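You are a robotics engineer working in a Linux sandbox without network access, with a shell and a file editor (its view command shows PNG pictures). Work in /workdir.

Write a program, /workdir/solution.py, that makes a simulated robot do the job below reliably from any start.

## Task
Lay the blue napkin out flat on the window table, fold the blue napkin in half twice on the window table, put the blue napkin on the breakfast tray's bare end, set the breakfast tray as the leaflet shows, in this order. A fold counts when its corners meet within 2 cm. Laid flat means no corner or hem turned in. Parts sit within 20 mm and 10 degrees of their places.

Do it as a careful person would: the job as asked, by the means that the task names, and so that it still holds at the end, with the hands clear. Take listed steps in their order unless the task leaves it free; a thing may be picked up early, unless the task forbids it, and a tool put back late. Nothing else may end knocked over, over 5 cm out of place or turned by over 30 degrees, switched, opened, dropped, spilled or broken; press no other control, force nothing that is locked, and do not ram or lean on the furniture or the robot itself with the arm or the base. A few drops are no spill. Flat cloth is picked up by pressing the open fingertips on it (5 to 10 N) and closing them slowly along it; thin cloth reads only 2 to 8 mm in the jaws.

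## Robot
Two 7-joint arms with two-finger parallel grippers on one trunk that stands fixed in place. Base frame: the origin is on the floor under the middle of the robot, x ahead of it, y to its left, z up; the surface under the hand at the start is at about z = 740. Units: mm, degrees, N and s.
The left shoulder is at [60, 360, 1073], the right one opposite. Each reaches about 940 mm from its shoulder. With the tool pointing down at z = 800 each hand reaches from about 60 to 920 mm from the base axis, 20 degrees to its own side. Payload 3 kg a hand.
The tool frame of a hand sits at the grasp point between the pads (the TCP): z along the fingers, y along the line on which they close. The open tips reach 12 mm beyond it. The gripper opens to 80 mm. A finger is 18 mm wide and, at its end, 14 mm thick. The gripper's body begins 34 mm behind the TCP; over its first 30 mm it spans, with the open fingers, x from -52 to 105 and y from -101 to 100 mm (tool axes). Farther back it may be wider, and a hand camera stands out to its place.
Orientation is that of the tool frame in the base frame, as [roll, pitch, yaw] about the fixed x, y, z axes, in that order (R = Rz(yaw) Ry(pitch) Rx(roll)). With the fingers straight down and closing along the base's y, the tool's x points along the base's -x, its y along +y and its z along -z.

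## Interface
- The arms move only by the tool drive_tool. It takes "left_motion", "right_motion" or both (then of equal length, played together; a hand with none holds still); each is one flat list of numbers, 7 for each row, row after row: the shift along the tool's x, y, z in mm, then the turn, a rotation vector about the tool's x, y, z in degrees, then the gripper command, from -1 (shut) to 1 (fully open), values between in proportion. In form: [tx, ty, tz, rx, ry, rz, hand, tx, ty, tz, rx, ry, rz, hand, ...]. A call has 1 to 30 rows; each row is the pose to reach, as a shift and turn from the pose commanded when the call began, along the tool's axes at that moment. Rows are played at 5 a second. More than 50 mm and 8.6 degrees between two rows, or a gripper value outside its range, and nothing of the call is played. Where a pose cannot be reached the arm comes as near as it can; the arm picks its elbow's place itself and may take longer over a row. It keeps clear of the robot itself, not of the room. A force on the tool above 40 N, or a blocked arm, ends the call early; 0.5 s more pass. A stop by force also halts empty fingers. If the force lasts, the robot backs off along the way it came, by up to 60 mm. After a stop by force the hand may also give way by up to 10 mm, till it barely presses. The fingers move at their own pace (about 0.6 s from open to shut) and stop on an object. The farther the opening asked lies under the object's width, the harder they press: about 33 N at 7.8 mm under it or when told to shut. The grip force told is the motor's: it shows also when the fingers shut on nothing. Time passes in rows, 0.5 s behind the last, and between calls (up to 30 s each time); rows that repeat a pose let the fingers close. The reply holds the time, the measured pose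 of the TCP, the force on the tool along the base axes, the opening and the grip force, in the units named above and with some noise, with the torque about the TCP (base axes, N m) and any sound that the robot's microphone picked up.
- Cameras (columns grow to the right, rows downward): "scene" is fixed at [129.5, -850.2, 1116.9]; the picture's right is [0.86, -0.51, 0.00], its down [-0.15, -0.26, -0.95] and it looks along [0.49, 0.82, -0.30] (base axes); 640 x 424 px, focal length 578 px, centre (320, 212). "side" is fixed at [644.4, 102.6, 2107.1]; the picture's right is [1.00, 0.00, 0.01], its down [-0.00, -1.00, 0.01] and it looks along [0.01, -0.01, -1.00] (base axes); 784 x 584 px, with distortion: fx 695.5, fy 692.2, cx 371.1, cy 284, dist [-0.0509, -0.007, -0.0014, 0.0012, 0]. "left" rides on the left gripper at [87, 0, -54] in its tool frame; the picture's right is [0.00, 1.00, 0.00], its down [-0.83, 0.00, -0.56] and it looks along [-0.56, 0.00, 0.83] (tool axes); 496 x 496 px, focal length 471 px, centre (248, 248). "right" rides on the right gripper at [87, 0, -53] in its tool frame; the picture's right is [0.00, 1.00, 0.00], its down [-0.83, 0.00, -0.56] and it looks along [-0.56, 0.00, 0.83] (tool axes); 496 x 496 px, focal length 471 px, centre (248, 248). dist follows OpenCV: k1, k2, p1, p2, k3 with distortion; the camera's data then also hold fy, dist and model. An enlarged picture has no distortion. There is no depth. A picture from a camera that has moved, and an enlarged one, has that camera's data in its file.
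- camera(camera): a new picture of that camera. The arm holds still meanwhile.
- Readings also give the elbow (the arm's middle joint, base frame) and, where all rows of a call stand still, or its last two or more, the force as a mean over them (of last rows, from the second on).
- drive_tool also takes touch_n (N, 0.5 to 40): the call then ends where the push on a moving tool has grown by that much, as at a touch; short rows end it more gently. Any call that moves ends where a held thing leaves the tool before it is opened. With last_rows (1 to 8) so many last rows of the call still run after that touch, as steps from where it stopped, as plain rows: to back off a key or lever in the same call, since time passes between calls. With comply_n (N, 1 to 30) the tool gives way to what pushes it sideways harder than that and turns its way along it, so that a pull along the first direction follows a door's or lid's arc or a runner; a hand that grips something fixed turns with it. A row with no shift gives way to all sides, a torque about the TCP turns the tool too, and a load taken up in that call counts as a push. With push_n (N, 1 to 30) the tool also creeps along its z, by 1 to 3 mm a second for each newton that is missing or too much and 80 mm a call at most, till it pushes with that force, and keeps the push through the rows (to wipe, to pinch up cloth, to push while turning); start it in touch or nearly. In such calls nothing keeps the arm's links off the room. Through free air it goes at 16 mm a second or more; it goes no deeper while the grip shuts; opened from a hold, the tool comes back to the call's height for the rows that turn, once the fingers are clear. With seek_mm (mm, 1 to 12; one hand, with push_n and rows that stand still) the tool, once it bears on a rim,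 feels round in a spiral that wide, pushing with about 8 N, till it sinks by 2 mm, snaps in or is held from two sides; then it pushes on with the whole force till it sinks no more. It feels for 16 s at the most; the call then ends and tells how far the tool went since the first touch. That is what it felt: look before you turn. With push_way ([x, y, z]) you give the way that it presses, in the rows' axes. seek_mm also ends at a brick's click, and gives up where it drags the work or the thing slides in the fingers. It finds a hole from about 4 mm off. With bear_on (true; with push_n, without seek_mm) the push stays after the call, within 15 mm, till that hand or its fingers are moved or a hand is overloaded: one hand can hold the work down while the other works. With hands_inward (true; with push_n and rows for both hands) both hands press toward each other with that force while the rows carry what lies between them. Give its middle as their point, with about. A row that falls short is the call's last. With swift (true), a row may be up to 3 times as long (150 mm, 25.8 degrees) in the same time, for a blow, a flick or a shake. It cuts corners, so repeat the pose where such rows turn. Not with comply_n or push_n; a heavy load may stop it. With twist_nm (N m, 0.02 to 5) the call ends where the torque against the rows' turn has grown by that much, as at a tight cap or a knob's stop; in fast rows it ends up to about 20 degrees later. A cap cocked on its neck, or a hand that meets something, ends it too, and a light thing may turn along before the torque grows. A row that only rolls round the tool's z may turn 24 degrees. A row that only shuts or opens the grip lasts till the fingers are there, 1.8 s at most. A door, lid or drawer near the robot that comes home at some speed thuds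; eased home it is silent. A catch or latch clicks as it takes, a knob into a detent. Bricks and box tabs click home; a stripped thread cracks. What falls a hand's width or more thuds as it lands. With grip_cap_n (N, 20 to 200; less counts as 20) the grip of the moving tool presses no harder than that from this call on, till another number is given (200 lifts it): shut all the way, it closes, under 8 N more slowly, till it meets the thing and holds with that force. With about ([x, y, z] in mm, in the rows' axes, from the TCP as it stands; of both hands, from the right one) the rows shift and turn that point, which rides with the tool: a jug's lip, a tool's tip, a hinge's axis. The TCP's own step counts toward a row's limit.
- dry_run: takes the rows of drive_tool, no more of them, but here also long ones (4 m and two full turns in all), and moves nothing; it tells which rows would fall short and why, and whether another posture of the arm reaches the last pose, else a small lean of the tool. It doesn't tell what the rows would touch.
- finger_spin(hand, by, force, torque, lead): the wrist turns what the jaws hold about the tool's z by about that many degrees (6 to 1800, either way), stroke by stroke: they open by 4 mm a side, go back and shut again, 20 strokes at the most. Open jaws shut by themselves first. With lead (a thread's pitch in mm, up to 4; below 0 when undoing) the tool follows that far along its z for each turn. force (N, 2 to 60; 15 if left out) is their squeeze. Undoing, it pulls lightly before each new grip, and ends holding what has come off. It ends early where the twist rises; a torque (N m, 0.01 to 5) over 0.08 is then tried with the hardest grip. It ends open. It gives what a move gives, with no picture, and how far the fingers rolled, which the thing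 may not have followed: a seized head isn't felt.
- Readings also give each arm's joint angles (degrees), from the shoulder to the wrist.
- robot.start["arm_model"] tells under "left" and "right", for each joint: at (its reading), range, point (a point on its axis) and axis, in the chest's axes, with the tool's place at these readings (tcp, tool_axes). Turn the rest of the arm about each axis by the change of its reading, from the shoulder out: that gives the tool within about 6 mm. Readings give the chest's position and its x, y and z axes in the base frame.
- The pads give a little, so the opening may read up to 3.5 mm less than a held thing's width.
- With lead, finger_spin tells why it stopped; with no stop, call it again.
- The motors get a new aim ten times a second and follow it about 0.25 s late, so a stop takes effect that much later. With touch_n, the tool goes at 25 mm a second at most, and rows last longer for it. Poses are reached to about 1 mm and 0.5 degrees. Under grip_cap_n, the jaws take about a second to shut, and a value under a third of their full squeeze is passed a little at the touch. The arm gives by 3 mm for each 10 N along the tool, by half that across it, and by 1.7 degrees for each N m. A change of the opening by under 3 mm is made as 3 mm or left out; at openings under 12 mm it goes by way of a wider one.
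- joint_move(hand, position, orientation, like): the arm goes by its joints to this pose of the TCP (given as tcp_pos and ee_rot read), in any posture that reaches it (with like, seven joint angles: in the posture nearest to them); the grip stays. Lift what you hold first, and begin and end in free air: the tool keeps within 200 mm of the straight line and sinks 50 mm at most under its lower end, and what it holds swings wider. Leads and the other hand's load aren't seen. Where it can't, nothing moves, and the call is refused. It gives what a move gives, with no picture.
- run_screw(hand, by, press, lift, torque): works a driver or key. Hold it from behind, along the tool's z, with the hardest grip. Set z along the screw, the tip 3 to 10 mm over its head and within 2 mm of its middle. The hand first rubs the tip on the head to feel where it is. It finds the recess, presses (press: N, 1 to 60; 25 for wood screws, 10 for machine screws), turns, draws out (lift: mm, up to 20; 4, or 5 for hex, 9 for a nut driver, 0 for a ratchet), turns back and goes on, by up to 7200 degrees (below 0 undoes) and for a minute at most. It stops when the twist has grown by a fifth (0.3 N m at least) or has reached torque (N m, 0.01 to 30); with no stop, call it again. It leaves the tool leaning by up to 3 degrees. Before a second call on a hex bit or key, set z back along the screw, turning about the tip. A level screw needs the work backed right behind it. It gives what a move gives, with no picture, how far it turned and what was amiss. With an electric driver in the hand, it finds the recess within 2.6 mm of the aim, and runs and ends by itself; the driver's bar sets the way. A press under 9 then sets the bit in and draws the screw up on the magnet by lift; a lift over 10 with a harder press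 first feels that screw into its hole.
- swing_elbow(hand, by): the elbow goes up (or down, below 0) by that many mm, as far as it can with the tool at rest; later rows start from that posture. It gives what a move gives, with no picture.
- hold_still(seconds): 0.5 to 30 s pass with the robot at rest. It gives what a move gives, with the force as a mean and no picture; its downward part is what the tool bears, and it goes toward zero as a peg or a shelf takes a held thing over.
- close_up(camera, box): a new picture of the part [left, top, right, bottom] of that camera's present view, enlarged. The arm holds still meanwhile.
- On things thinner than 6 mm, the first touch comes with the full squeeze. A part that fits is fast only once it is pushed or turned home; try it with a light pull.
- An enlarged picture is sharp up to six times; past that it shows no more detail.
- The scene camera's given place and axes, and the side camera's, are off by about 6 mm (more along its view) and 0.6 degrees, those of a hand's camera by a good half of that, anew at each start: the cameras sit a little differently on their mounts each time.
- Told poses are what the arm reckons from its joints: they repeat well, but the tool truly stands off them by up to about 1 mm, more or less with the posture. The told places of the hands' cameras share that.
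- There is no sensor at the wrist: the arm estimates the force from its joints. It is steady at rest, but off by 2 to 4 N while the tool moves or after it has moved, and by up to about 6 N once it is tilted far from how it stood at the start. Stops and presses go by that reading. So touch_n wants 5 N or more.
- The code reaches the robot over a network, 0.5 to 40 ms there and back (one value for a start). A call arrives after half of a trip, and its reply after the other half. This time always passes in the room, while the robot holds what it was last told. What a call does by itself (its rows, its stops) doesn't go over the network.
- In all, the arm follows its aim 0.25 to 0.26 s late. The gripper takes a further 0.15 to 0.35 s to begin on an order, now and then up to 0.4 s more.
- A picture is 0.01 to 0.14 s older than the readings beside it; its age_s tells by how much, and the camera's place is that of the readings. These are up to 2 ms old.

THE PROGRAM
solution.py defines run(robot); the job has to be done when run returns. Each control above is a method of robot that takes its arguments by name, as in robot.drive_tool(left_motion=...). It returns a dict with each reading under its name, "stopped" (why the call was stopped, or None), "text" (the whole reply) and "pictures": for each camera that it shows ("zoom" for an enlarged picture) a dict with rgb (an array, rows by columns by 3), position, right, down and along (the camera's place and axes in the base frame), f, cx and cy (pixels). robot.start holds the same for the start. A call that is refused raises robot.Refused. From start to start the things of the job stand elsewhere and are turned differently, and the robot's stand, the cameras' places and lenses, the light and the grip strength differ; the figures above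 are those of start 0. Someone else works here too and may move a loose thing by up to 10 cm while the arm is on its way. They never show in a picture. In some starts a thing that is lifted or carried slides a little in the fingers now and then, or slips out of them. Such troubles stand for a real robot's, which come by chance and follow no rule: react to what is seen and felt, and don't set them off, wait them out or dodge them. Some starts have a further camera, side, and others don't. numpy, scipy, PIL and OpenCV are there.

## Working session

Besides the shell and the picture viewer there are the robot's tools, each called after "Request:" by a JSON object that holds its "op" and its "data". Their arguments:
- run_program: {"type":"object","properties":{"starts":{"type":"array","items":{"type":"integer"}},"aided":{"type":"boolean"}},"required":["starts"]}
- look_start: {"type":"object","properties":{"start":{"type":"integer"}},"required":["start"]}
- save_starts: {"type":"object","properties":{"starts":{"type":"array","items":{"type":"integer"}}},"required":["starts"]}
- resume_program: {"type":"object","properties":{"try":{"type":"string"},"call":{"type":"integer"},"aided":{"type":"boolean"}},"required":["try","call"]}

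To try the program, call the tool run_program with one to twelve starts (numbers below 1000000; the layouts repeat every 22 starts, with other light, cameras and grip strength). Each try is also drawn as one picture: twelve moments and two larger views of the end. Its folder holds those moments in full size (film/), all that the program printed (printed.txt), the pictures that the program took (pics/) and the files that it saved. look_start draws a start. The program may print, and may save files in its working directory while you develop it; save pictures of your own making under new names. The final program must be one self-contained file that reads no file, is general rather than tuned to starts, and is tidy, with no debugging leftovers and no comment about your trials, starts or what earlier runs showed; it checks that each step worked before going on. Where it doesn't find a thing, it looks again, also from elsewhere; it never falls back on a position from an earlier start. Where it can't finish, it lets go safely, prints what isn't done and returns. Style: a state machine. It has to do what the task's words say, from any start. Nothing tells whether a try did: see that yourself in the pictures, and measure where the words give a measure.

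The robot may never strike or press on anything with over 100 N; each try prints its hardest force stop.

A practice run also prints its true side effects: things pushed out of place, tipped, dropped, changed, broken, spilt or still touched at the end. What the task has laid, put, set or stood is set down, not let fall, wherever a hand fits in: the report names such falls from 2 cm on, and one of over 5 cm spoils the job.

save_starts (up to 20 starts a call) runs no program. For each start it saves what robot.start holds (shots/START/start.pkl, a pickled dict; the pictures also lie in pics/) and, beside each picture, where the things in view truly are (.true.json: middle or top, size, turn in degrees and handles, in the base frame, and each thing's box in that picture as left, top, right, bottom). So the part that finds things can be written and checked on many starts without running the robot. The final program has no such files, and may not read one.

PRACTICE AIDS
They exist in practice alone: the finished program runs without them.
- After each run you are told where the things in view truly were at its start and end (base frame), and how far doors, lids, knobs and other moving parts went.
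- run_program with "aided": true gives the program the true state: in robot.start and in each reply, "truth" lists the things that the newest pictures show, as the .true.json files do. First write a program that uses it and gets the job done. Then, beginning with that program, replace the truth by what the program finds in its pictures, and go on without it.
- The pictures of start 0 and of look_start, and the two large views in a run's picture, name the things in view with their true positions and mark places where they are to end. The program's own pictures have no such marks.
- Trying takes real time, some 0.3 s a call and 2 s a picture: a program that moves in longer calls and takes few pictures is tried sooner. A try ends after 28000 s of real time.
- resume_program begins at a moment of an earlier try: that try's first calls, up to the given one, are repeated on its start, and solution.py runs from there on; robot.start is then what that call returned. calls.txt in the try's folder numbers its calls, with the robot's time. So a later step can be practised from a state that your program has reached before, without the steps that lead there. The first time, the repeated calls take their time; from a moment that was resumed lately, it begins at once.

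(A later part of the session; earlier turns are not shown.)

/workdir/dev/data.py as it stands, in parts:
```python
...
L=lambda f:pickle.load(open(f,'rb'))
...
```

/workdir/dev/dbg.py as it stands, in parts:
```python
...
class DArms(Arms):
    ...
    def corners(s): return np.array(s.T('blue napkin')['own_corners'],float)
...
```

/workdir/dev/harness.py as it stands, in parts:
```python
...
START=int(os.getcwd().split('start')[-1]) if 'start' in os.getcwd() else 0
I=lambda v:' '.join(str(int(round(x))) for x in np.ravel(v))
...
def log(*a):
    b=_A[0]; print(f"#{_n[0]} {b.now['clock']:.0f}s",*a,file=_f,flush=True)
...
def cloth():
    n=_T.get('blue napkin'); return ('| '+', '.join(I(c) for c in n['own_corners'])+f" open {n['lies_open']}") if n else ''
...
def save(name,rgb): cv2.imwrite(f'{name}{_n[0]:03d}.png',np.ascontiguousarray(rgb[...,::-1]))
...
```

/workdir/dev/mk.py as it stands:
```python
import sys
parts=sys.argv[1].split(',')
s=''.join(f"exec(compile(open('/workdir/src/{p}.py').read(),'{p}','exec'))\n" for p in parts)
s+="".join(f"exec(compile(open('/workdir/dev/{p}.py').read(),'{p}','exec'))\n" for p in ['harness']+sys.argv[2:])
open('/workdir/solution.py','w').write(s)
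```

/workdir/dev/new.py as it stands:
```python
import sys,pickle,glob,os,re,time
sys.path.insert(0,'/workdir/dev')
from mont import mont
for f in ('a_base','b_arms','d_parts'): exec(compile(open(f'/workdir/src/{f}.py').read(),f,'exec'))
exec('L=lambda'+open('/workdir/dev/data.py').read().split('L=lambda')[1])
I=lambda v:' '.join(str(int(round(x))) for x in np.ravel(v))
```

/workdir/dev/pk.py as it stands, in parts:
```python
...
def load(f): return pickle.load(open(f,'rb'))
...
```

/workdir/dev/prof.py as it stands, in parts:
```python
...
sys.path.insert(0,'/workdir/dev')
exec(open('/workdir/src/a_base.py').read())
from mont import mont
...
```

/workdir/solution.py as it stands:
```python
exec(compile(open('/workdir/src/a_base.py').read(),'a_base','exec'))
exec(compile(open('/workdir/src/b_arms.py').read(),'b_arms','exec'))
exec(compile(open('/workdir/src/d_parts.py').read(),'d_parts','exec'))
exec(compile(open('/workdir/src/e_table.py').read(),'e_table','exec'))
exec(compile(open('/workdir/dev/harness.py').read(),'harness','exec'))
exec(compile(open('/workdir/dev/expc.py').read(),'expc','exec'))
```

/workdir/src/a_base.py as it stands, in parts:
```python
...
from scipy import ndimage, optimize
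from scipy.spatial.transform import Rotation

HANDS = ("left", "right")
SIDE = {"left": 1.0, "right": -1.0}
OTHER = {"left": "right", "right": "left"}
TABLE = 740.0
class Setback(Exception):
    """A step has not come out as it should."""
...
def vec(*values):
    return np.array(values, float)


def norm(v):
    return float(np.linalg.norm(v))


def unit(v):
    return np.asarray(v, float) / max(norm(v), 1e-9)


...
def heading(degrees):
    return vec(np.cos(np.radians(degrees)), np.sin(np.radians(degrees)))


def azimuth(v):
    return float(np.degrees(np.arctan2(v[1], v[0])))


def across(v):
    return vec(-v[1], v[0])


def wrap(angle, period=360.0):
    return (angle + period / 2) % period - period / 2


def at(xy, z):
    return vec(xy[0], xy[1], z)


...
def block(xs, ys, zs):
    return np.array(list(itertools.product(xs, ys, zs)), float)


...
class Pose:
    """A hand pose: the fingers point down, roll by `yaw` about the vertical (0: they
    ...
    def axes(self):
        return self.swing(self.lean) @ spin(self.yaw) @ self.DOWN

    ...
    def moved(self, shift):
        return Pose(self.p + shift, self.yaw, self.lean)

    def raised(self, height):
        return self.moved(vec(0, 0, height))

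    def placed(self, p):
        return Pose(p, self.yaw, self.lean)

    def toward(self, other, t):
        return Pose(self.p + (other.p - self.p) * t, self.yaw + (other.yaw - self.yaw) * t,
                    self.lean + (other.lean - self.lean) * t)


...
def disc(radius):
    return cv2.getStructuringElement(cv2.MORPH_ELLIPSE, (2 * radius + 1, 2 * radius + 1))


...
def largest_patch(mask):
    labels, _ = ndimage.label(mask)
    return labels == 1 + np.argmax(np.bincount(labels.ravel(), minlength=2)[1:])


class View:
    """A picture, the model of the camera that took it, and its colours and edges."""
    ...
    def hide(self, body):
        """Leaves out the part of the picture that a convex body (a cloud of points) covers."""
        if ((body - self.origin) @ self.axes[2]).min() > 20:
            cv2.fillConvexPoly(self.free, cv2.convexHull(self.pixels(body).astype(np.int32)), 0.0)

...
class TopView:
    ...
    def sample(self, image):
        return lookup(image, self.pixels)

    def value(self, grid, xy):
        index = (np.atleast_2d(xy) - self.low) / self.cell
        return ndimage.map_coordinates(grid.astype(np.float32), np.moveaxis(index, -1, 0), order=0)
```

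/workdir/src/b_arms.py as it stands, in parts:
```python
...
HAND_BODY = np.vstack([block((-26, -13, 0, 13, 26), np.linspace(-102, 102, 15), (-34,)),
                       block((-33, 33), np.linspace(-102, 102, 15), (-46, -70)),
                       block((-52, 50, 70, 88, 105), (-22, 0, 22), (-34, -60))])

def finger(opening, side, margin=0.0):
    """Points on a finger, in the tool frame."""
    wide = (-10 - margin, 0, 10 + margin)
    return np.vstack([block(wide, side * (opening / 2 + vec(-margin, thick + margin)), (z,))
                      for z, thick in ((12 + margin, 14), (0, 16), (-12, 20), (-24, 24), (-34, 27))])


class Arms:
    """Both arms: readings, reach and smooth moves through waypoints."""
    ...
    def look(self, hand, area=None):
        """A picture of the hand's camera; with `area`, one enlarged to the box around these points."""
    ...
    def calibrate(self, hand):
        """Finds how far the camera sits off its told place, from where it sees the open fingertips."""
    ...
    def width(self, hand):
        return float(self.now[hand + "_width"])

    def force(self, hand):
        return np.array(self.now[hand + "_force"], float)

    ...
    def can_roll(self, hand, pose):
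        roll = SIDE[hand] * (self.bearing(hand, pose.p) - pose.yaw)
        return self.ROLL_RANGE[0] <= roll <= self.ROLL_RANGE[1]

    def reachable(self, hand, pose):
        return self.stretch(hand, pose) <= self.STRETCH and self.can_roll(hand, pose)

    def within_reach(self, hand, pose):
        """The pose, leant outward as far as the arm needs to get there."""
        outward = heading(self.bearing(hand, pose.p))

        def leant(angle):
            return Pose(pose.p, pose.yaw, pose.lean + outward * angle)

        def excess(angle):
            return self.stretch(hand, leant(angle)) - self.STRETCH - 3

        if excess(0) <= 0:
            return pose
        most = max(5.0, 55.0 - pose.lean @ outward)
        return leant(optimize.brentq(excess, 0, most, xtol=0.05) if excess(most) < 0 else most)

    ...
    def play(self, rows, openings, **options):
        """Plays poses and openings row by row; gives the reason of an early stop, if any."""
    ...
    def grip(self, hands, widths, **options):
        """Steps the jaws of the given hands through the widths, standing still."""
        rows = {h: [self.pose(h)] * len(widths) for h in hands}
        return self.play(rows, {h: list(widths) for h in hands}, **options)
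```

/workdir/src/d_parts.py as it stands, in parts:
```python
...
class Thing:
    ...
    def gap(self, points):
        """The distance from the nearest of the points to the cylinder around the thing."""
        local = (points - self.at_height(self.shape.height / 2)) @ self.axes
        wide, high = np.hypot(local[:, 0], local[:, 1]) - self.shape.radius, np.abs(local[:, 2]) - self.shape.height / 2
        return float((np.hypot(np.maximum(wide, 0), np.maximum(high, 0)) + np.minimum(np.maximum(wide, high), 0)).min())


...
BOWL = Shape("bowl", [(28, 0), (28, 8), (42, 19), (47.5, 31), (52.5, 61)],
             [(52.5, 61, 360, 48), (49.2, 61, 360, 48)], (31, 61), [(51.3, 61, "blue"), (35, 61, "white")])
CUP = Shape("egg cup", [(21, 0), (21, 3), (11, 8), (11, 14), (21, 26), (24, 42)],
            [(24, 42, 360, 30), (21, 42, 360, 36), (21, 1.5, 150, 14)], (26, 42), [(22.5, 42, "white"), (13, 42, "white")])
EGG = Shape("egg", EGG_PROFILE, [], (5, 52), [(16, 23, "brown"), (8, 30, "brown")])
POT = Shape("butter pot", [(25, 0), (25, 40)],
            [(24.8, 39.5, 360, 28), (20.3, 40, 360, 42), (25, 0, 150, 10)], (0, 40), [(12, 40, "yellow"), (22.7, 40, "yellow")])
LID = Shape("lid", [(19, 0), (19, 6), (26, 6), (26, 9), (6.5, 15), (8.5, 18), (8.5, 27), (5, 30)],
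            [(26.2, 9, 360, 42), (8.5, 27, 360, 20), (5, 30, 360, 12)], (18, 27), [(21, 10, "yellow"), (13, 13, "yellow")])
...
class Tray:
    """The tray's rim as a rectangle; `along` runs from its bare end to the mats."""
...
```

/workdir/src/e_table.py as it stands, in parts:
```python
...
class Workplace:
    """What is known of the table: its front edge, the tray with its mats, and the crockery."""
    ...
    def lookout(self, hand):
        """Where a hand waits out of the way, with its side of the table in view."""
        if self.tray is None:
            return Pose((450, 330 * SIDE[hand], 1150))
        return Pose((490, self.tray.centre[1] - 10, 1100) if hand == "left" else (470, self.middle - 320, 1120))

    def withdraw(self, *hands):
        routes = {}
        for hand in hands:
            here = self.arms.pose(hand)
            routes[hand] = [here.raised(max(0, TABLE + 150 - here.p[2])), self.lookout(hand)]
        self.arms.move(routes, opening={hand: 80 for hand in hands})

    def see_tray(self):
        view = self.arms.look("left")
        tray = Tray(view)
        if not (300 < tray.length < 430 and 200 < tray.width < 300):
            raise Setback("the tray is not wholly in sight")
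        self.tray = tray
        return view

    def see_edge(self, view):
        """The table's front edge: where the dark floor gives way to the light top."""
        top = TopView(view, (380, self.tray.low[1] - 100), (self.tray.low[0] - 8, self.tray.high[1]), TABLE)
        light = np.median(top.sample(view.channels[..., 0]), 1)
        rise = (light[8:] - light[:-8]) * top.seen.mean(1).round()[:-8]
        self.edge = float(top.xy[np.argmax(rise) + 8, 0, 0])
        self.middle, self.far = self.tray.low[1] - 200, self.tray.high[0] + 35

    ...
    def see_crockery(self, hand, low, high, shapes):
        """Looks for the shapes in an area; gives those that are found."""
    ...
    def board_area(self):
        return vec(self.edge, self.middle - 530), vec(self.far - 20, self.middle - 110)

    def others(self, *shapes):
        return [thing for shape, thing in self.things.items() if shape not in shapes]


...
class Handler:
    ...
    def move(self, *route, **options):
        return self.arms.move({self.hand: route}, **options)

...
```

View /workdir/view/a.png

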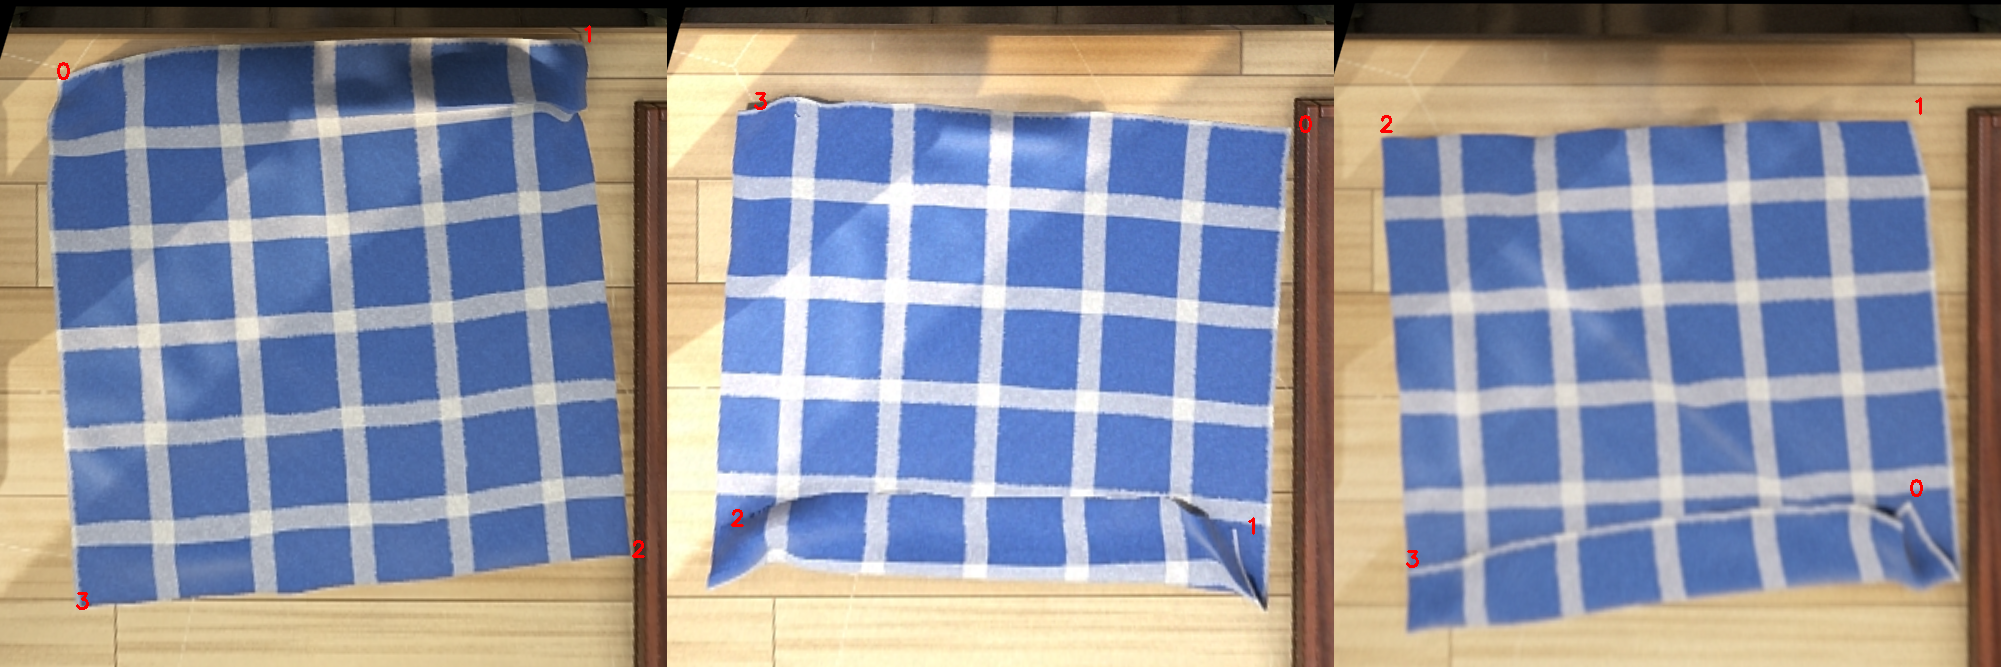

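```bash
cd /workdir; cat > src/c_cloth.py <<'E'


# ---------------------------------------------------------------- seeing the napkin

CLOTH = 325.0
Spot = namedtuple("Spot", "point inward")


class Hem(namedtuple("Hem", "left right inward cornered")):
    """A straight stretch of the napkin's rim; `cornered` tells whether both ends are corners."""

    @property
    def length(self):
        return norm(self.left - self.right)


class Outline(TopView):
    """The napkin's outline on a level surface."""

    def __init__(self, view, low, high, z):
        super().__init__(view, low, high, z)
        smooth = cv2.GaussianBlur(view.rgb.astype(np.float32), (0, 0), 0.8)
        self.blueness = self.sample((smooth[..., 2] - smooth[..., 0]) / (smooth.sum(2) + 30))
        values = self.blueness[self.seen]
        if (values > 0.08).sum() < 1500 or (values < 0).sum() < 1500:
            raise Setback("the napkin is not in sight")
        level = np.clip((np.percentile(values[values > 0.08], 70) + np.median(values[values < 0])) / 2, 0.01, 0.09)
        blue = cv2.morphologyEx(((self.blueness > level) & self.seen).astype(np.uint8), cv2.MORPH_OPEN, disc(2))
        joined = cv2.morphologyEx(np.pad(blue, 20), cv2.MORPH_CLOSE, disc(15))[20:-20, 20:-20]
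        self.mask = ndimage.binary_fill_holes(largest_patch(joined))
        self.points = self.xy[self.mask]
        if len(self.points) < 2500:
            raise Setback("the napkin is not in sight")
        self.contour = cv2.findContours(self.mask.astype(np.uint8), cv2.RETR_EXTERNAL, cv2.CHAIN_APPROX_NONE)[0][0]
        self.rim = self.contour[:, 0, ::-1] + self.low
        clear = cv2.erode(np.pad(self.seen.astype(np.uint8), 1), disc(4))[1:-1, 1:-1]
        self.sure = self.value(clear, self.rim) > 0

    def wedge(self, tip, radius=24.0):
        """The outline's angle at a point of its rim, and the direction into the cloth."""
        offsets = self.points - tip
        near = offsets[np.hypot(*offsets.T) < radius]
        return 360 * len(near) / (np.pi * radius ** 2), unit(near.mean(0) if len(near) else offsets.mean(0))

    def spot(self, point, radius=24.0):
        return Spot(point, self.wedge(point, radius)[1])

    def tips(self):
        """The outline's tips, those most like a corner first."""
        kernel = disc(22).astype(np.float32)
        share = cv2.filter2D(self.mask.astype(np.float32), -1, kernel / kernel.sum(), borderType=cv2.BORDER_CONSTANT)
        rim = self.rim[self.sure]
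        angles, found = 360 * self.value(share, rim), []
        for i in np.argsort(angles):
            if angles[i] < 150 and all(norm(rim[i] - rim[j]) > 35 for j in found):
                found.append(i)
        return [self.spot(rim[i]) for i in sorted(found, key=lambda i: abs(angles[i] - 75))]

    def hems(self):
        """The long straight stretches of the rim that run with the napkin's stripes."""
        slopes = (cv2.Sobel(self.blueness, cv2.CV_32F, 0, 1) + 1j * cv2.Sobel(self.blueness, cv2.CV_32F, 1, 0))[self.mask]
        vertices = cv2.approxPolyDP(self.contour, 5, True)[:, 0, ::-1] + self.low
        for a, b in zip(vertices, np.roll(vertices, -1, 0)):
            if norm(b - a) < 70:
                continue
            run = np.array([a, (a + b) / 2, b])
            for _ in range(2):
                middle = run.mean(0)
                along = np.linalg.svd(run - middle, full_matrices=False)[2][0]
                beside = np.abs((self.rim - middle) @ across(along))
                start = np.argmin(np.hypot(*(self.rim - middle).T))
                order = np.roll(np.arange(len(beside)), -start)
                close = (beside < 9)[order] & self.sure[order]
                run = self.rim[order[np.minimum.accumulate(close) | np.minimum.accumulate(close[::-1])[::-1]]]
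                if len(run) < 50:
                    break
            else:
                along = along * np.sign(along[1] or 1)
                reach = (run - middle) @ along
                inward = across(along) * np.sign(self.wedge(self.rim[start])[1] @ across(along))
                depth, place = (self.points - middle) @ inward, (self.points - middle) @ along
                band = slopes[(depth > 8) & (depth < 70) & (place > reach.min() + 8) & (place < reach.max() - 8)]
                band = band / complex(*along)
                with_stripes = (band ** 4 / (np.abs(band) ** 2 + 1e-9)).real.sum() / ((np.abs(band) ** 2).sum() + 1e-9)
                ends = run[np.argmax(reach - 0.5 * (run - middle) @ inward)], run[np.argmin(reach + 0.5 * (run - middle) @ inward)]
                if with_stripes > 0.45:
                    yield Hem(*ends, inward, all(self.wedge(end)[0] < 112 for end in ends))


class Sheet:
    """The rectangle that the napkin covers: `along` and `across` are its axes nearest to x and y,
    `size` its extents along them."""

    def __init__(self, outline):
        box = cv2.boxPoints(cv2.minAreaRect(outline.points.astype(np.float32))).astype(float)
        self.along = heading(wrap(azimuth(box[1] - box[0]), 90))
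        self.axes = np.array([self.along, across(self.along)])
        local = outline.points @ self.axes.T
        bounds = []
        for axis in (0, 1):
            lines = np.round(local[:, 1 - axis]).astype(int)
            bounds.append([np.median(extreme(local[:, axis], lines, np.unique(lines)))
                           for extreme in (ndimage.minimum, ndimage.maximum)])
        bounds = np.array(bounds)
        self.centre, self.size = bounds.mean(1) @ self.axes, bounds[:, 1] - bounds[:, 0] + 1
        self.span = np.ptp(local, axis=0) + 1
        self.whole = bool(outline.sure.mean() > 0.98)
        self.corners = {(sx, sy): outline.points[np.argmax(local @ (sx, sy))] for sx in (-1, 1) for sy in (-1, 1)}
        rim = outline.rim @ self.axes.T
        self.dent = float(np.min(np.minimum(rim - bounds[:, 0], bounds[:, 1] - rim), 1).max())
        self.angles = [outline.wedge(corner)[0] for corner in self.corners.values()]
        self.sides = [norm(self.corners[a] - self.corners[b]) for a, b in
                      (((-1, -1), (1, -1)), ((-1, 1), (1, 1)), ((-1, -1), (-1, 1)), ((1, -1), (1, 1)))]

    def is_flat(self):
        return (self.whole and self.size.min() > CLOTH - 12 and min(self.sides) > CLOTH - 18
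                and self.dent < 14 and max(self.angles) < 112)
E
cat > src/f_drape.py <<'E'


# ---------------------------------------------------------------- handling the napkin

class Draper:
    """Pinches, lays out, folds and carries the napkin."""

    PRESS = 8.0

    def __init__(self, workplace):
        self.place, self.arms = workplace, workplace.arms
        self.misses = 0

    def point(self, x, y, z):
        """A point given from the table's front edge, the middle of its free part and its top."""
        return vec(self.place.edge + x, self.place.middle + y, TABLE + z)

    def outline(self, hand, z=TABLE + 1):
        place, view = self.place, self.arms.look(hand)
        if BOWL in place.things:
            bowl = place.things[BOWL]
            view.hide(bowl.place + 1.25 * (bowl.points() - bowl.place))
        outline = Outline(view, (place.edge - 12, place.middle - 270), (place.far + 30, place.tray.high[1] + 20), z)
        keep(outline, view) #D
        return outline

    def overview(self):
        self.place.withdraw(*HANDS, left=Pose(self.point(15, 20, 380)))
        return self.outline("left")

    def stances(self, hand, point, closing, opening, turn=0.0):
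        """The poses, best first and with their costs, in which level fingertips close along `closing`
        at the point, and from which the hand can still turn by `turn` degrees."""
        arms, found = self.arms, []
        bearing = arms.bearing(hand, point)
        for yaw, slant in itertools.product(azimuth(closing) + np.arange(-450, 451, 180), np.arange(-36, 37, 4)):
            pose = Pose(at(point, TABLE + 15), yaw, heading(yaw) * slant)
            if arms.reachable(hand, pose) and arms.can_roll(hand, Pose(pose.p, yaw + turn)):
                room = self.place.clearance(pose, opening, self.place.others())
                if room > 2:
                    roll = abs(yaw + turn / 2 - bearing + 45 * SIDE[hand])
                    found.append((max(0, 14 - room) ** 2 / 14 + 0.1 * abs(slant) + 0.01 * roll, pose))
        return sorted(found, key=lambda choice: choice[0])

    def stance_pair(self, points, closings, opening, turn=0.0):
        """Such poses for both hands that keep clear of each other, or None."""
        choices = [self.stances(hand, points[hand], closings[hand], opening, turn) for hand in HANDS]
        for (_, left), (_, right) in sorted(itertools.product(*choices), key=lambda pair: pair[0][0] + pair[1][0]):
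            if self.arms.apart(left, right):
                return {"left": left, "right": right}
        return None

    def touch_down(self, poses, opening, force):
        arms = self.arms
        self.place.approach({hand: pose.raised(50) for hand, pose in poses.items()}, opening)
        arms.move({hand: [pose] for hand, pose in poses.items()}, speed=150)
        if any(norm(arms.pose(hand).p - pose.p) > 9 for hand, pose in poses.items()):
            raise Setback("a hand has not come down on the napkin")
        for rows in (4, 3):
            arms.grip(list(poses), [opening] * rows, push_n=force)
            if min(arms.force(hand)[2] for hand in poses) > force - 2:
                break

    def pinch(self, poses, opening, toward=None, force=PRESS):
        """Presses the open fingertips on the cloth and shuts them; with `toward`, the finger on that
        side stays where it is. Tells whether all the hands hold cloth."""
        arms = self.arms
        self.touch_down(poses, opening, force)
        widths = np.linspace(opening, 0, 5)[1:]
        shifts = {hand: at(toward[hand], 0) if toward else np.zeros(3) for hand in poses}
        rows = {hand: [arms.pose(hand).moved(shifts[hand] * (opening - width) / 2) for width in widths] for hand in poses}
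        arms.play(rows, {hand: list(widths) for hand in poses}, push_n=force)
        arms.move({hand: [arms.pose(hand).raised(25)] for hand in poses}, speed=120, ease=0)
        log('pinched', opening, hands(), cloth()) #D
        return self.holds(*poses)

    def holds(self, *hands):
        return all(self.arms.opening[hand] == 0 and self.arms.width(hand) > 0.6 for hand in hands)

    def carry(self, stations, **options):
        """Takes the napkin through the stations, each a pose for every hand that holds it."""
        hands = list(stations[0])
        stop = self.arms.move({hand: [station[hand] for station in stations] for hand in hands}, **options)
        if stop or not self.holds(*hands):
            raise Setback(f"the napkin has not come along: {stop or 'it has slipped out'}")

    def let_go(self, *hands, opening=40):
        self.arms.grip(hands, [opening / 2, opening])
        self.arms.move({hand: [self.arms.pose(hand).raised(60)] for hand in hands})

    def give_up(self):
        """Lays down whatever the hands still hold, in the middle of the table."""
        arms, holding = self.arms, [hand for hand in HANDS if self.holds(hand)]
        empty = [hand for hand in HANDS if hand not in holding]
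        if empty:
            self.place.withdraw(*empty)
        if holding:
            goals = {hand: Pose(self.point(200, 10 + 120 * SIDE[hand] * (len(holding) - 1), 50), arms.pose(hand).yaw)
                     for hand in holding}
            arms.move({hand: [arms.pose(hand).raised(40), goal.raised(170), goal] for hand, goal in goals.items()})
            self.let_go(*holding)

    def pair(self, slack=3.0):
        """A function that gives poses for both hands as they now stand to each other, about a new
        middle and with the line between them turned to `angle`."""
        now = {hand: self.arms.pose(hand) for hand in HANDS}
        line = now["left"].p - now["right"].p
        span = norm(line) - slack

        def station(middle, angle=90.0, lean=0.0):
            spread = heading(angle) * max(0.0, 215 - span) / 6
            return {hand: Pose(middle + at(heading(angle) * SIDE[hand] * span / 2, 0), pose.yaw + angle - azimuth(line),
                               vec(lean, 0) - SIDE[hand] * spread) for hand, pose in now.items()}

        return station

    def lifted(self, height):
        return {hand: self.arms.pose(hand).raised(height) for hand in HANDS}

    def pinch_rim(self, hand, spots, turn=0.0, wanted=lambda pose, spot: True):
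        """Pinches the rim at the first of the spots that the hand can get at."""
        other = self.arms.pose(OTHER[hand])
        for spot in spots:
            for opening, inset in ((48, 9), (64, 14)):
                stances = self.stances(hand, spot.point + spot.inward * (inset + opening / 2), spot.inward, opening, turn)
                pose = next((pose for _, pose in stances if wanted(pose, spot) and self.arms.apart(pose, other)), None)
                if pose is None:
                    break
                if self.pinch({hand: pose}, opening, {hand: spot.inward}):
                    return spot
            else:
                raise Setback("the pinch has missed the napkin")
        raise Setback("no place on the napkin's rim can be pinched")

    def draw_out(self, outline):
        """Hangs the napkin from a tip and draws it over the table's edge, so that a corner trails."""
        spots = outline.tips() + [Spot(outline.points.mean(0) + vec(0, 30), vec(0, -1))]
        first = self.misses % min(3, len(spots))
        self.misses += 1
        self.pinch_rim("left", spots[first:] + spots[:first], wanted=lambda pose, spot: heading(pose.yaw - 90) @ spot.inward > 0)
        here = self.arms.pose("left")
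        route = [here.raised(100), Pose(self.point(95, 10, 470), (here.yaw - 90) / 2, (15, -10)),
                 Pose(self.point(-75, -10, 455), -90), Pose(self.point(-75, -10, 290), -90),
                 Pose(self.point(135, 10, 270), -70), Pose(self.point(310, 235, 150), -40, (10, -25))]
        self.carry([{"left": pose} for pose in route[:2]], ease=2)
        self.carry([{"left": pose} for pose in route[2:]], speed=200)
        log('drawn', hands(), cloth()) #D

    def open_up(self):
        """Takes a hem beside the trailing corner as well and lays the napkin with both hands, so that
        a neighbour of the held corner trails."""
        arms = self.arms
        arms.move({"right": [Pose(self.point(-5, -140, 225), 35)]})
        outline, held = self.outline("right"), arms.pose("left").p[:2]
        offsets = outline.points - held
        tip = outline.points[np.argmax(np.hypot(*offsets.T) * (offsets @ vec(0.5, 0.87) < 0))]
        rim = outline.rim[outline.sure]
        rim = rim[np.abs(np.hypot(*(rim - tip).T) - 80) < 1]
        aside = (rim - tip) @ across(unit(held - tip))
        worth = np.abs(aside) + 25 * (aside < 0) - 40 * (rim[:, 0] < self.place.edge + 25)
        spots = [outline.spot(point, 18) for point in rim[np.argsort(-worth)]]
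        spot = self.pinch_rim("right", spots, turn=40)
        log('tip', I(tip), 'P', I(spot.point), 'aside', I((spot.point - tip) @ across(unit(held - tip)))) #D
        station = self.pair(slack=12)
        self.carry([self.lifted(90), station(self.point(45, 10, 300))], ease=2, dwell=2)
        end = station(self.point(270, 10, 120), lean=15)
        self.carry([station(self.point(35, 10, 275)), end], speed=160)
        log('opened', hands(), cloth()) #D
        arms.move({"right": [end["right"].moved(vec(0, 20, -50))]})
        self.let_go("right")
        left = Pose(end["left"].p + vec(10, 25, -5), end["left"].yaw, (5, -30))
        arms.move({"right": [Pose(self.point(15, -45, 215), 15)], "left": [left]}, opening={"right": 80})

    def take_neighbour(self):
        outline, held = self.outline("right"), self.arms.pose("left").p[:2]
        tip = outline.points[np.argmin(outline.points[:, 0])]
        self.pinch_rim("right", [outline.spot(tip)], turn=90 - azimuth(held - tip))

    def take_hem(self, hem, style="d"):
        """Pinches both ends of a hem; tells whether the hands can get at them."""
        along, opening = unit(hem.left - hem.right), 48
        ends = {"left": hem.left, "right": hem.right}
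        if not hem.cornered or hem.length < 280:
            style = "x"
        inward = {hand: {"d": unit(hem.inward - along * SIDE[hand]), "x": hem.inward, "y": -along * SIDE[hand]}[style] for hand in HANDS}
        aside = {hand: {"d": 0, "x": -along * SIDE[hand] * 13, "y": hem.inward * 12}[style] for hand in HANDS}
        points = {hand: ends[hand] + aside[hand] + inward[hand] * (9 + opening / 2) for hand in HANDS}
        poses = self.stance_pair(points, inward, opening, 90 - azimuth(along))
        if poses is None:
            return False
        if not self.pinch(poses, opening, inward):
            for hand in HANDS:
                if not self.holds(hand):
                    wider = poses[hand].moved(at(inward[hand] * 13, 0))
                    if not self.pinch({hand: wider}, 64, inward):
                        raise Setback("the pinch has missed the napkin")
        return True

    def lay_away(self):
        """Draws the napkin over the table's edge, so that the hem opposite the held one lies free."""
        station = self.pair()
        self.carry([self.lifted(100), station(self.point(110, 10, 345))], ease=2, dwell=1)
        self.carry([station(self.point(x, 10, z)) for x, z in ((-55, 335), (-55, 170), (125, 100), (315, 35))], speed=170)
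        log('laid away', hands(), cloth()) #D
        self.let_go(*HANDS)

    def lay_toward(self):
        """Lays the napkin from the far side, and leaves the held hem hanging over the table's edge."""
        station = self.pair()
        self.carry([self.lifted(100), station(self.point(200, 10, 345), lean=15)], ease=2, dwell=1)
        self.carry([station(self.point(x, 10, z), lean=lean) for x, z, lean in
                    ((350, 330, 38), (345, 295, 38), (95, 55, 10), (-20, 28, 0))], speed=150)
        log('laid toward', hands(), cloth()) #D
        self.let_go(*HANDS)

    def slide(self, hem, shift=None):
        """Presses on the far corners and draws the napkin away from the table's edge, to the middle."""
        arms, along = self.arms, unit(hem.left - hem.right)
        ends, half = {"left": hem.left, "right": hem.right}, hem.length / 2 - 24
        points = {hand: ends[hand] + hem.inward * 20 - along * SIDE[hand] * 24 for hand in HANDS}
        goals = {hand: self.point(CLOTH + 8, 10 + SIDE[hand] * half, 15) for hand in HANDS}
        poses = {hand: arms.within_reach(hand, Pose(goals[hand], arms.bearing(hand, goals[hand]))).placed(at(points[hand], TABLE + 15))
                 for hand in HANDS}
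        self.touch_down(poses, 14, 7)
        count = int(max(norm(goals[hand][:2] - points[hand]) for hand in HANDS) / 14) + 1
        rows = {hand: [arms.pose(hand).moved(at(goals[hand][:2] - points[hand], 0) * (i + 1) / count) for i in range(count)]
                for hand in HANDS}
        arms.play(rows, {hand: [14] * count for hand in HANDS}, push_n=7)
        log('slid', hands(), cloth()) #D
        arms.move(({hand: [pose] for hand, pose in self.lifted(50).items()}))
E
python - <<'E'
import re
p='/workdir/src/b_arms.py'; s=open(p).read()
s=s.replace('''                       block((-52, 50, 70, 88, 105), (-22, 0, 22), (-34, -60))])''','''                       block((-52,), (-15, 15), (-42, -70)),
                       [(x, y, z) for x, z in ((50, -50), (70, -50), (80, -43), (90, -36), (98, -47), (105, -57), (84, -72))
                        for y in (-22, 0, 22)]])''')
s=s.replace('''    def within_reach(self''','''    def apart(self, one, other):
        """Whether two hands, with their wrists, have room beside each other in these poses."""
        wrists = [pose.p - np.outer((130, 170, 210, 250), pose.axes[:, 2]) for pose in (one, other)]
        bodies = [pose.carry(HAND_BODY) for pose in (one, other)]
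        return (distance.cdist(*wrists).min() > 180 and distance.cdist(*bodies).min() > 40
                and min(distance.cdist(wrists[0], bodies[1]).min(), distance.cdist(wrists[1], bodies[0]).min()) > 95)

    def within_reach(self''')
open(p,'w').write(s)
p='/workdir/src/a_base.py'; s=open(p).read()
s=s.replace("from scipy.spatial.transform","from scipy.spatial import distance\nfrom scipy.spatial.transform")
open(p,'w').write(s)
p='/workdir/src/e_table.py'; s=open(p).read()
a=s.index('    def withdraw'); b=s.index('    def see_tray')
s=s[:a]+'''    def approach(self, goals, opening):
        """Takes empty hands to their goals by a way above everything on the table."""
        routes = {}
        for hand, goal in goals.items():
            here = self.arms.pose(hand)
            safe = TABLE + 115 if norm((goal.p - here.p)[:2]) > 40 else 0
            routes[hand] = [here.raised(max(0, safe - here.p[2])), goal.raised(max(0, safe - goal.p[2])), goal]
        self.arms.move(routes, opening={hand: opening for hand in goals})

    def withdraw(self, *hands, **poses):
        self.approach({hand: poses.get(hand) or self.lookout(hand) for hand in hands}, 80)

    def clearance(self, pose, opening, obstacles, load=None):
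        """The least distance from a hand, and from what it carries, to the things around."""
        body = pose.carry(HAND_BODY)
        points = np.vstack([body] + [pose.carry(finger(opening, side)) for side in (-1, 1)])
        floor = np.where(body[:, 0] > self.edge - 12, Tray.RIM, -np.inf)
        room = min((body[:, 2] - floor).min(), self.far + 10 - points[:, 0].max(), self.tray.rim_gap(points))
        if load:
            points = np.vstack([points, load.points()])
        return min([room] + [thing.gap(points) for thing in obstacles])

'''+s[b:]
open(p,'w').write(s)
p='/workdir/src/d_parts.py'; s=open(p).read()
s+='''
    def rim_gap(self, points):
        """The distance from the nearest of the points to the rim."""
        local = (points[:, :2] - self.centre) @ np.array([self.along, across(self.along)]).T
        outside = (np.abs(local) - (self.length / 2, self.width / 2)).max(1)
        return float(np.hypot(np.maximum(0, np.abs(outside + 6) - 6), np.maximum(0, points[:, 2] - self.RIM)).min())
'''
open(p,'w').write(s)
E
cat >> dev/harness.py <<'E'
def keep(o,v):
    im=o.sample(v.rgb); im[~o.seen]//=3; im[o.mask&~ndimage.binary_erosion(o.mask)]=(255,0,0); save('o',im)
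E
cat > dev/expa.py <<'E'
def sheet(o):
    s=Sheet(o); return f"size {I(s.size)} sides {I(s.sides)} dent {s.dent:.0f} ang {I(s.angles)} c {I(s.centre)} a{azimuth(s.along):.0f} flat {s.is_flat()}"
def run(robot):
    a=Arms(robot); w=Workplace(a); d=Draper(w); style='dxy'[START%3]; direct=(START//3)%2
    a.move({h:[w.lookout(h)] for h in HANDS})
    for h in HANDS: a.calibrate(h)
    w.see_edge(w.see_tray()); w.withdraw(*HANDS)
    m=[a.calibrate(h) for h in HANDS]; w.see_edge(w.see_tray())
    w.see_crockery('right',*w.board_area(),[BOWL,CUP,EGG,POT,LID])
    log('survey edge',w.edge,'mid',round(w.middle),'style',style,'direct',direct)
    last=None
    def finish():
        d.lay_toward(); o=d.overview(); log('HUNG',sheet(o),cloth())
        far=[h for h in o.hems() if h.inward[0]<-0.8 and h.length>200]
        if far: d.slide(max(far,key=lambda h:h.length))
        else: log('no far hem')
    while a.now['clock']<200:
        try:
            o=d.overview(); H=sorted(o.hems(),key=lambda h:-h.length-40*h.inward[0]); log('LOOK after',last,sheet(o),cloth())
            log('hems',[(round(h.length),round(azimuth(h.inward)),h.cornered) for h in H])
            H=[h for h in H if h.length>170 and abs(h.inward[0])>0.45]
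            near=[h for h in H if h.cornered and h.length>295 and h.inward[0]>0.7]
            if near and (last=='away' or Sheet(o).is_flat()) and d.take_hem(near[0],style):
                last='toward'; finish(); continue
            if any(d.take_hem(h,style) for h in H):
                last='away'; d.lay_away(); continue
            last='draw'; d.draw_out(o); d.open_up(); d.take_neighbour()
            if direct: last='toward0'; finish()
            else: last='away'; d.lay_away()
        except Setback as e:
            log('SETBACK',e,hands()); last=None; d.give_up()
    o=d.overview(); log('LOOK after',last,sheet(o),cloth())
E
cat > dev/ct.py <<'E'
exec(open('/workdir/dev/new.py').read()); exec(open('/workdir/src/c_cloth.py').read())
for f in ('009_start8/p076_left','009_start2/p076_left','009_start11/p080_left','009_start2/p042_left','009_start6/p042_left','009_start7/p074_left','009_start11/p042_left','009_start0/p074_left','009_start5/p042_left'):
    p=L('runs/'+f+'.pkl'); v=View(p['pic']); T={t['name']:t for t in p['truth']}; y0=T['window table']['top'][1]
    t=time.time(); o=Outline(v,(513,y0-230),(990,y0+470),741); s=Sheet(o)
    print(f,[(round(h.length),round(azimuth(h.inward)),h.cornered) for h in o.hems()],I(s.size),I(s.sides),round(s.dent),I(s.angles),s.whole,len(o.tips()),round(time.time()-t,2))
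E
python dev/ct.py
```

```text
009_start8/p076_left [(290, 1, False), (128, 13, False), (155, 88, False), (304, 94, False), (330, -176, True), (330, -174, True), (305, -84, True)] 321 327 312 304 312 330 11 129 107 102 94 True 4 0.19
009_start2/p076_left [(283, 87, False), (296, 178, False), (302, -180, False), (278, -93, True), (327, -3, False)] 271 329 282 277 327 332 10 119 97 68 77 True 4 0.14
009_start11/p080_left [(315, 2, False), (293, 94, True), (293, 93, True), (326, -174, False), (305, -173, False), (274, -85, False)] 282 324 291 272 315 326 8 98 114 91 121 True 4 0.15
009_start2/p042_left [(228, 76, False), (214, 81, False), (192, -19, False)] 255 211 289 250 189 285 16 112 119 116 104 True 7 0.12
009_start6/p042_left [(305, 70, True), (211, 171, False), (157, -35, False), (211, -24, False)] 268 254 305 192 247 283 34 104 97 86 107 True 6 0.12
009_start7/p074_left [(204, 78, False), (280, 83, False), (235, 176, False), (171, -16, False)] 270 212 282 253 186 276 13 132 117 81 121 True 8 0.12
009_start11/p042_left [] 117 209 272 305 63 346 29 169 105 86 58 True 4 0.1
009_start0/p074_left [(260, 98, False), (220, -165, True)] 247 240 303 236 294 226 15 99 129 91 96 True 6 0.11
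009_start5/p042_left [(226, 127, False), (197, 136, False)] 200 225 292 94 339 252 32 88 144 94 98 True 5 0.11
```

```bash
cd /workdir; python - <<'E'
p='/workdir/src/c_cloth.py'; s=open(p).read()
s=s.replace('''class Hem(namedtuple("Hem", "left right inward cornered")):
    """A straight stretch of the napkin's rim; `cornered` tells whether both ends are corners."""
''','''class Hem(namedtuple("Hem", "left right inward")):
    """A straight stretch of the napkin's rim."""
''').replace("Hem(*ends, inward, all(self.wedge(end)[0] < 112 for end in ends))","Hem(*ends, inward)")
s=s.replace("outline.wedge(corner)[0]","outline.wedge(corner, 45)[0]")
s=s.replace('''
    def is_flat''','''        self.diagonals = [norm(self.corners[1, side] - self.corners[-1, -side]) for side in (-1, 1)]

    def is_flat''').replace("and self.dent < 14 and max(self.angles) < 112)","and self.dent < 14 and sum(self.diagonals) > 2 * 2 ** 0.5 * CLOTH - 30)")
open(p,'w').write(s)
p='/workdir/src/f_drape.py'; s=open(p).read()
s=s.replace("if not hem.cornered or hem.length < 280:","if hem.length < 280:")
open(p,'w').write(s)
p='/workdir/dev/expa.py'; s=open(p).read()
s=s.replace(",h.cornered)",")").replace("h.cornered and h.length>295","h.length>300").replace("dent {s.dent:.0f}","diag {I(s.diagonals)} dent {s.dent:.0f}")
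open(p,'w').write(s)
E
python dev/mk.py a_base,b_arms,c_cloth,d_parts,e_table,f_drape expa
```

```text
(no output)
```

Request:
{"op": "run_program", "data": {"starts": [0,4,8], "aided": true}}

```text
start 0: the program ran to its end; ended at 226 s after 116 calls; force stops 0; side effects: none; picture: runs/017_start0/film.png
truly, at the start (base frame, mm): blue napkin middle [757.0, 113.0, 761.0], its own corners [[747.0, 140.0, 741.0], [803.0, 209.0, 749.0], [728.0, 68.0, 749.0], [687.0, 24.0, 741.0]], 17% lying open; window table top [925.0, 100.0, 740.0], turned -90.0 degrees; breakfast tray's bare end top [673.0, 425.0, 747.0], turned -90.0 degrees; coffee bowl middle [762.0, -184.0, 782.0], turned -92.0 degrees; egg cup middle [777.0, -312.0, 773.0], turned -56.0 degrees; butter pot middle [586.0, -90.0, 760.0], turned 93.0 degrees; boiled egg middle [709.0, -278.0, 780.0], turned -92.0 degrees; butter pot lid middle [637.0, -249.0, 767.0], turned 59.0 degrees; crockery board middle [706.0, -217.0, 751.0], turned -92.0 degrees; breakfast tray middle [745.0, 425.0, 750.0], turned -90.0 degrees
truly, at the end (base frame, mm): blue napkin middle [676.0, 127.0, 765.0], its own corners [[684.0, 156.0, 741.0], [615.0, 111.0, 742.0], [720.0, 87.0, 749.0], [689.0, 134.0, 770.0]], 15% lying open; window table top [925.0, 100.0, 740.0], turned -90.0 degrees; breakfast tray's bare end top [673.0, 425.0, 747.0], turned -90.0 degrees; coffee bowl middle [762.0, -184.0, 782.0], turned -92.0 degrees; egg cup middle [777.0, -312.0, 773.0], turned -56.0 degrees; butter pot middle [586.0, -90.0, 760.0], turned 93.0 degrees; boiled egg middle [709.0, -278.0, 780.0], turned -92.0 degrees; butter pot lid middle [637.0, -249.0, 767.0], turned 59.0 degrees; crockery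 board middle [706.0, -217.0, 751.0], turned -92.0 degrees

start 4: the program ran to its end; ended at 217 s after 116 calls; force stops 0; side effects: none; picture: runs/017_start4/film.png
truly, at the start (base frame, mm): blue napkin middle [776.0, 142.0, 758.0], its own corners [[773.0, 172.0, 741.0], [819.0, 248.0, 751.0], [734.0, 66.0, 741.0], [690.0, 76.0, 746.0]], 20% lying open; window table top [925.0, 150.0, 740.0], turned -90.0 degrees; breakfast tray's bare end top [673.0, 475.0, 747.0], turned -90.0 degrees; coffee bowl middle [778.0, -135.0, 782.0], turned -87.0 degrees; egg cup middle [732.0, -297.0, 761.0], turned 7.0 degrees; butter pot middle [588.0, -52.0, 760.0], turned -170.0 degrees; boiled egg middle [734.0, -233.0, 780.0], turned -87.0 degrees; butter pot lid middle [677.0, -149.0, 767.0], turned 56.0 degrees; crockery board middle [725.0, -173.0, 751.0], turned -87.0 degrees; breakfast tray middle [745.0, 475.0, 750.0], turned -90.0 degrees
truly, at the end (base frame, mm): blue napkin middle [734.0, 183.0, 757.0], its own corners [[647.0, 262.0, 741.0], [799.0, 157.0, 741.0], [700.0, 112.0, 749.0], [711.0, 191.0, 741.0]], 19% lying open; window table top [925.0, 150.0, 740.0], turned -90.0 degrees; breakfast tray's bare end top [673.0, 475.0, 747.0], turned -90.0 degrees; coffee bowl middle [778.0, -135.0, 782.0], turned -87.0 degrees; egg cup middle [732.0, -297.0, 761.0], turned 7.0 degrees; butter pot middle [588.0, -52.0, 760.0], turned -170.0 degrees; boiled egg middle [734.0, -233.0, 780.0], turned -87.0 degrees; butter pot lid middle [677.0, -149.0, 767.0], turned 56.0 degrees

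start 8: the program ran to its end; ended at 212 s after 109 calls; force stops 0; side effects: none; picture: runs/017_start8/film.png
truly, at the start (base frame, mm): blue napkin middle [716.0, 63.0, 760.0], its own corners [[721.0, 94.0, 741.0], [766.0, 163.0, 752.0], [681.0, -27.0, 741.0], [641.0, -21.0, 741.0]], 20% lying open; window table top [925.0, 50.0, 740.0], turned -90.0 degrees; breakfast tray's bare end top [673.0, 375.0, 747.0], turned -90.0 degrees; coffee bowl middle [765.0, -225.0, 782.0], turned -90.0 degrees; egg cup middle [844.0, -319.0, 768.0], turned -14.0 degrees; butter pot middle [609.0, -215.0, 772.0], turned 31.0 degrees; boiled egg middle [715.0, -320.0, 780.0], turned -90.0 degrees; butter pot lid middle [632.0, -305.0, 767.0], turned -90.0 degrees; crockery board middle [710.0, -260.0, 751.0], turned -90.0 degrees; breakfast tray middle [745.0, 375.0, 750.0], turned -90.0 degrees
truly, at the end (base frame, mm): blue napkin middle [791.0, 58.0, 747.0], its own corners [[810.0, 226.0, 742.0], [729.0, 41.0, 748.0], [852.0, -165.0, 741.0], [610.0, 66.0, 741.0]], 47% lying open; window table top [925.0, 50.0, 740.0], turned -90.0 degrees; breakfast tray's bare end top [673.0, 375.0, 747.0], turned -90.0 degrees; coffee bowl middle [765.0, -225.0, 782.0], turned -90.0 degrees; egg cup middle [844.0, -319.0, 768.0], turned -14.0 degrees; butter pot middle [609.0, -215.0, 772.0], turned 31.0 degrees; boiled egg middle [715.0, -320.0, 780.0], turned -90.0 degrees; butter pot lid middle [632.0, -305.0, 767.0], turned -90.0 degrees; crockery board middle [710.0, -260.0, 751.0], turned -90.0 degrees
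```

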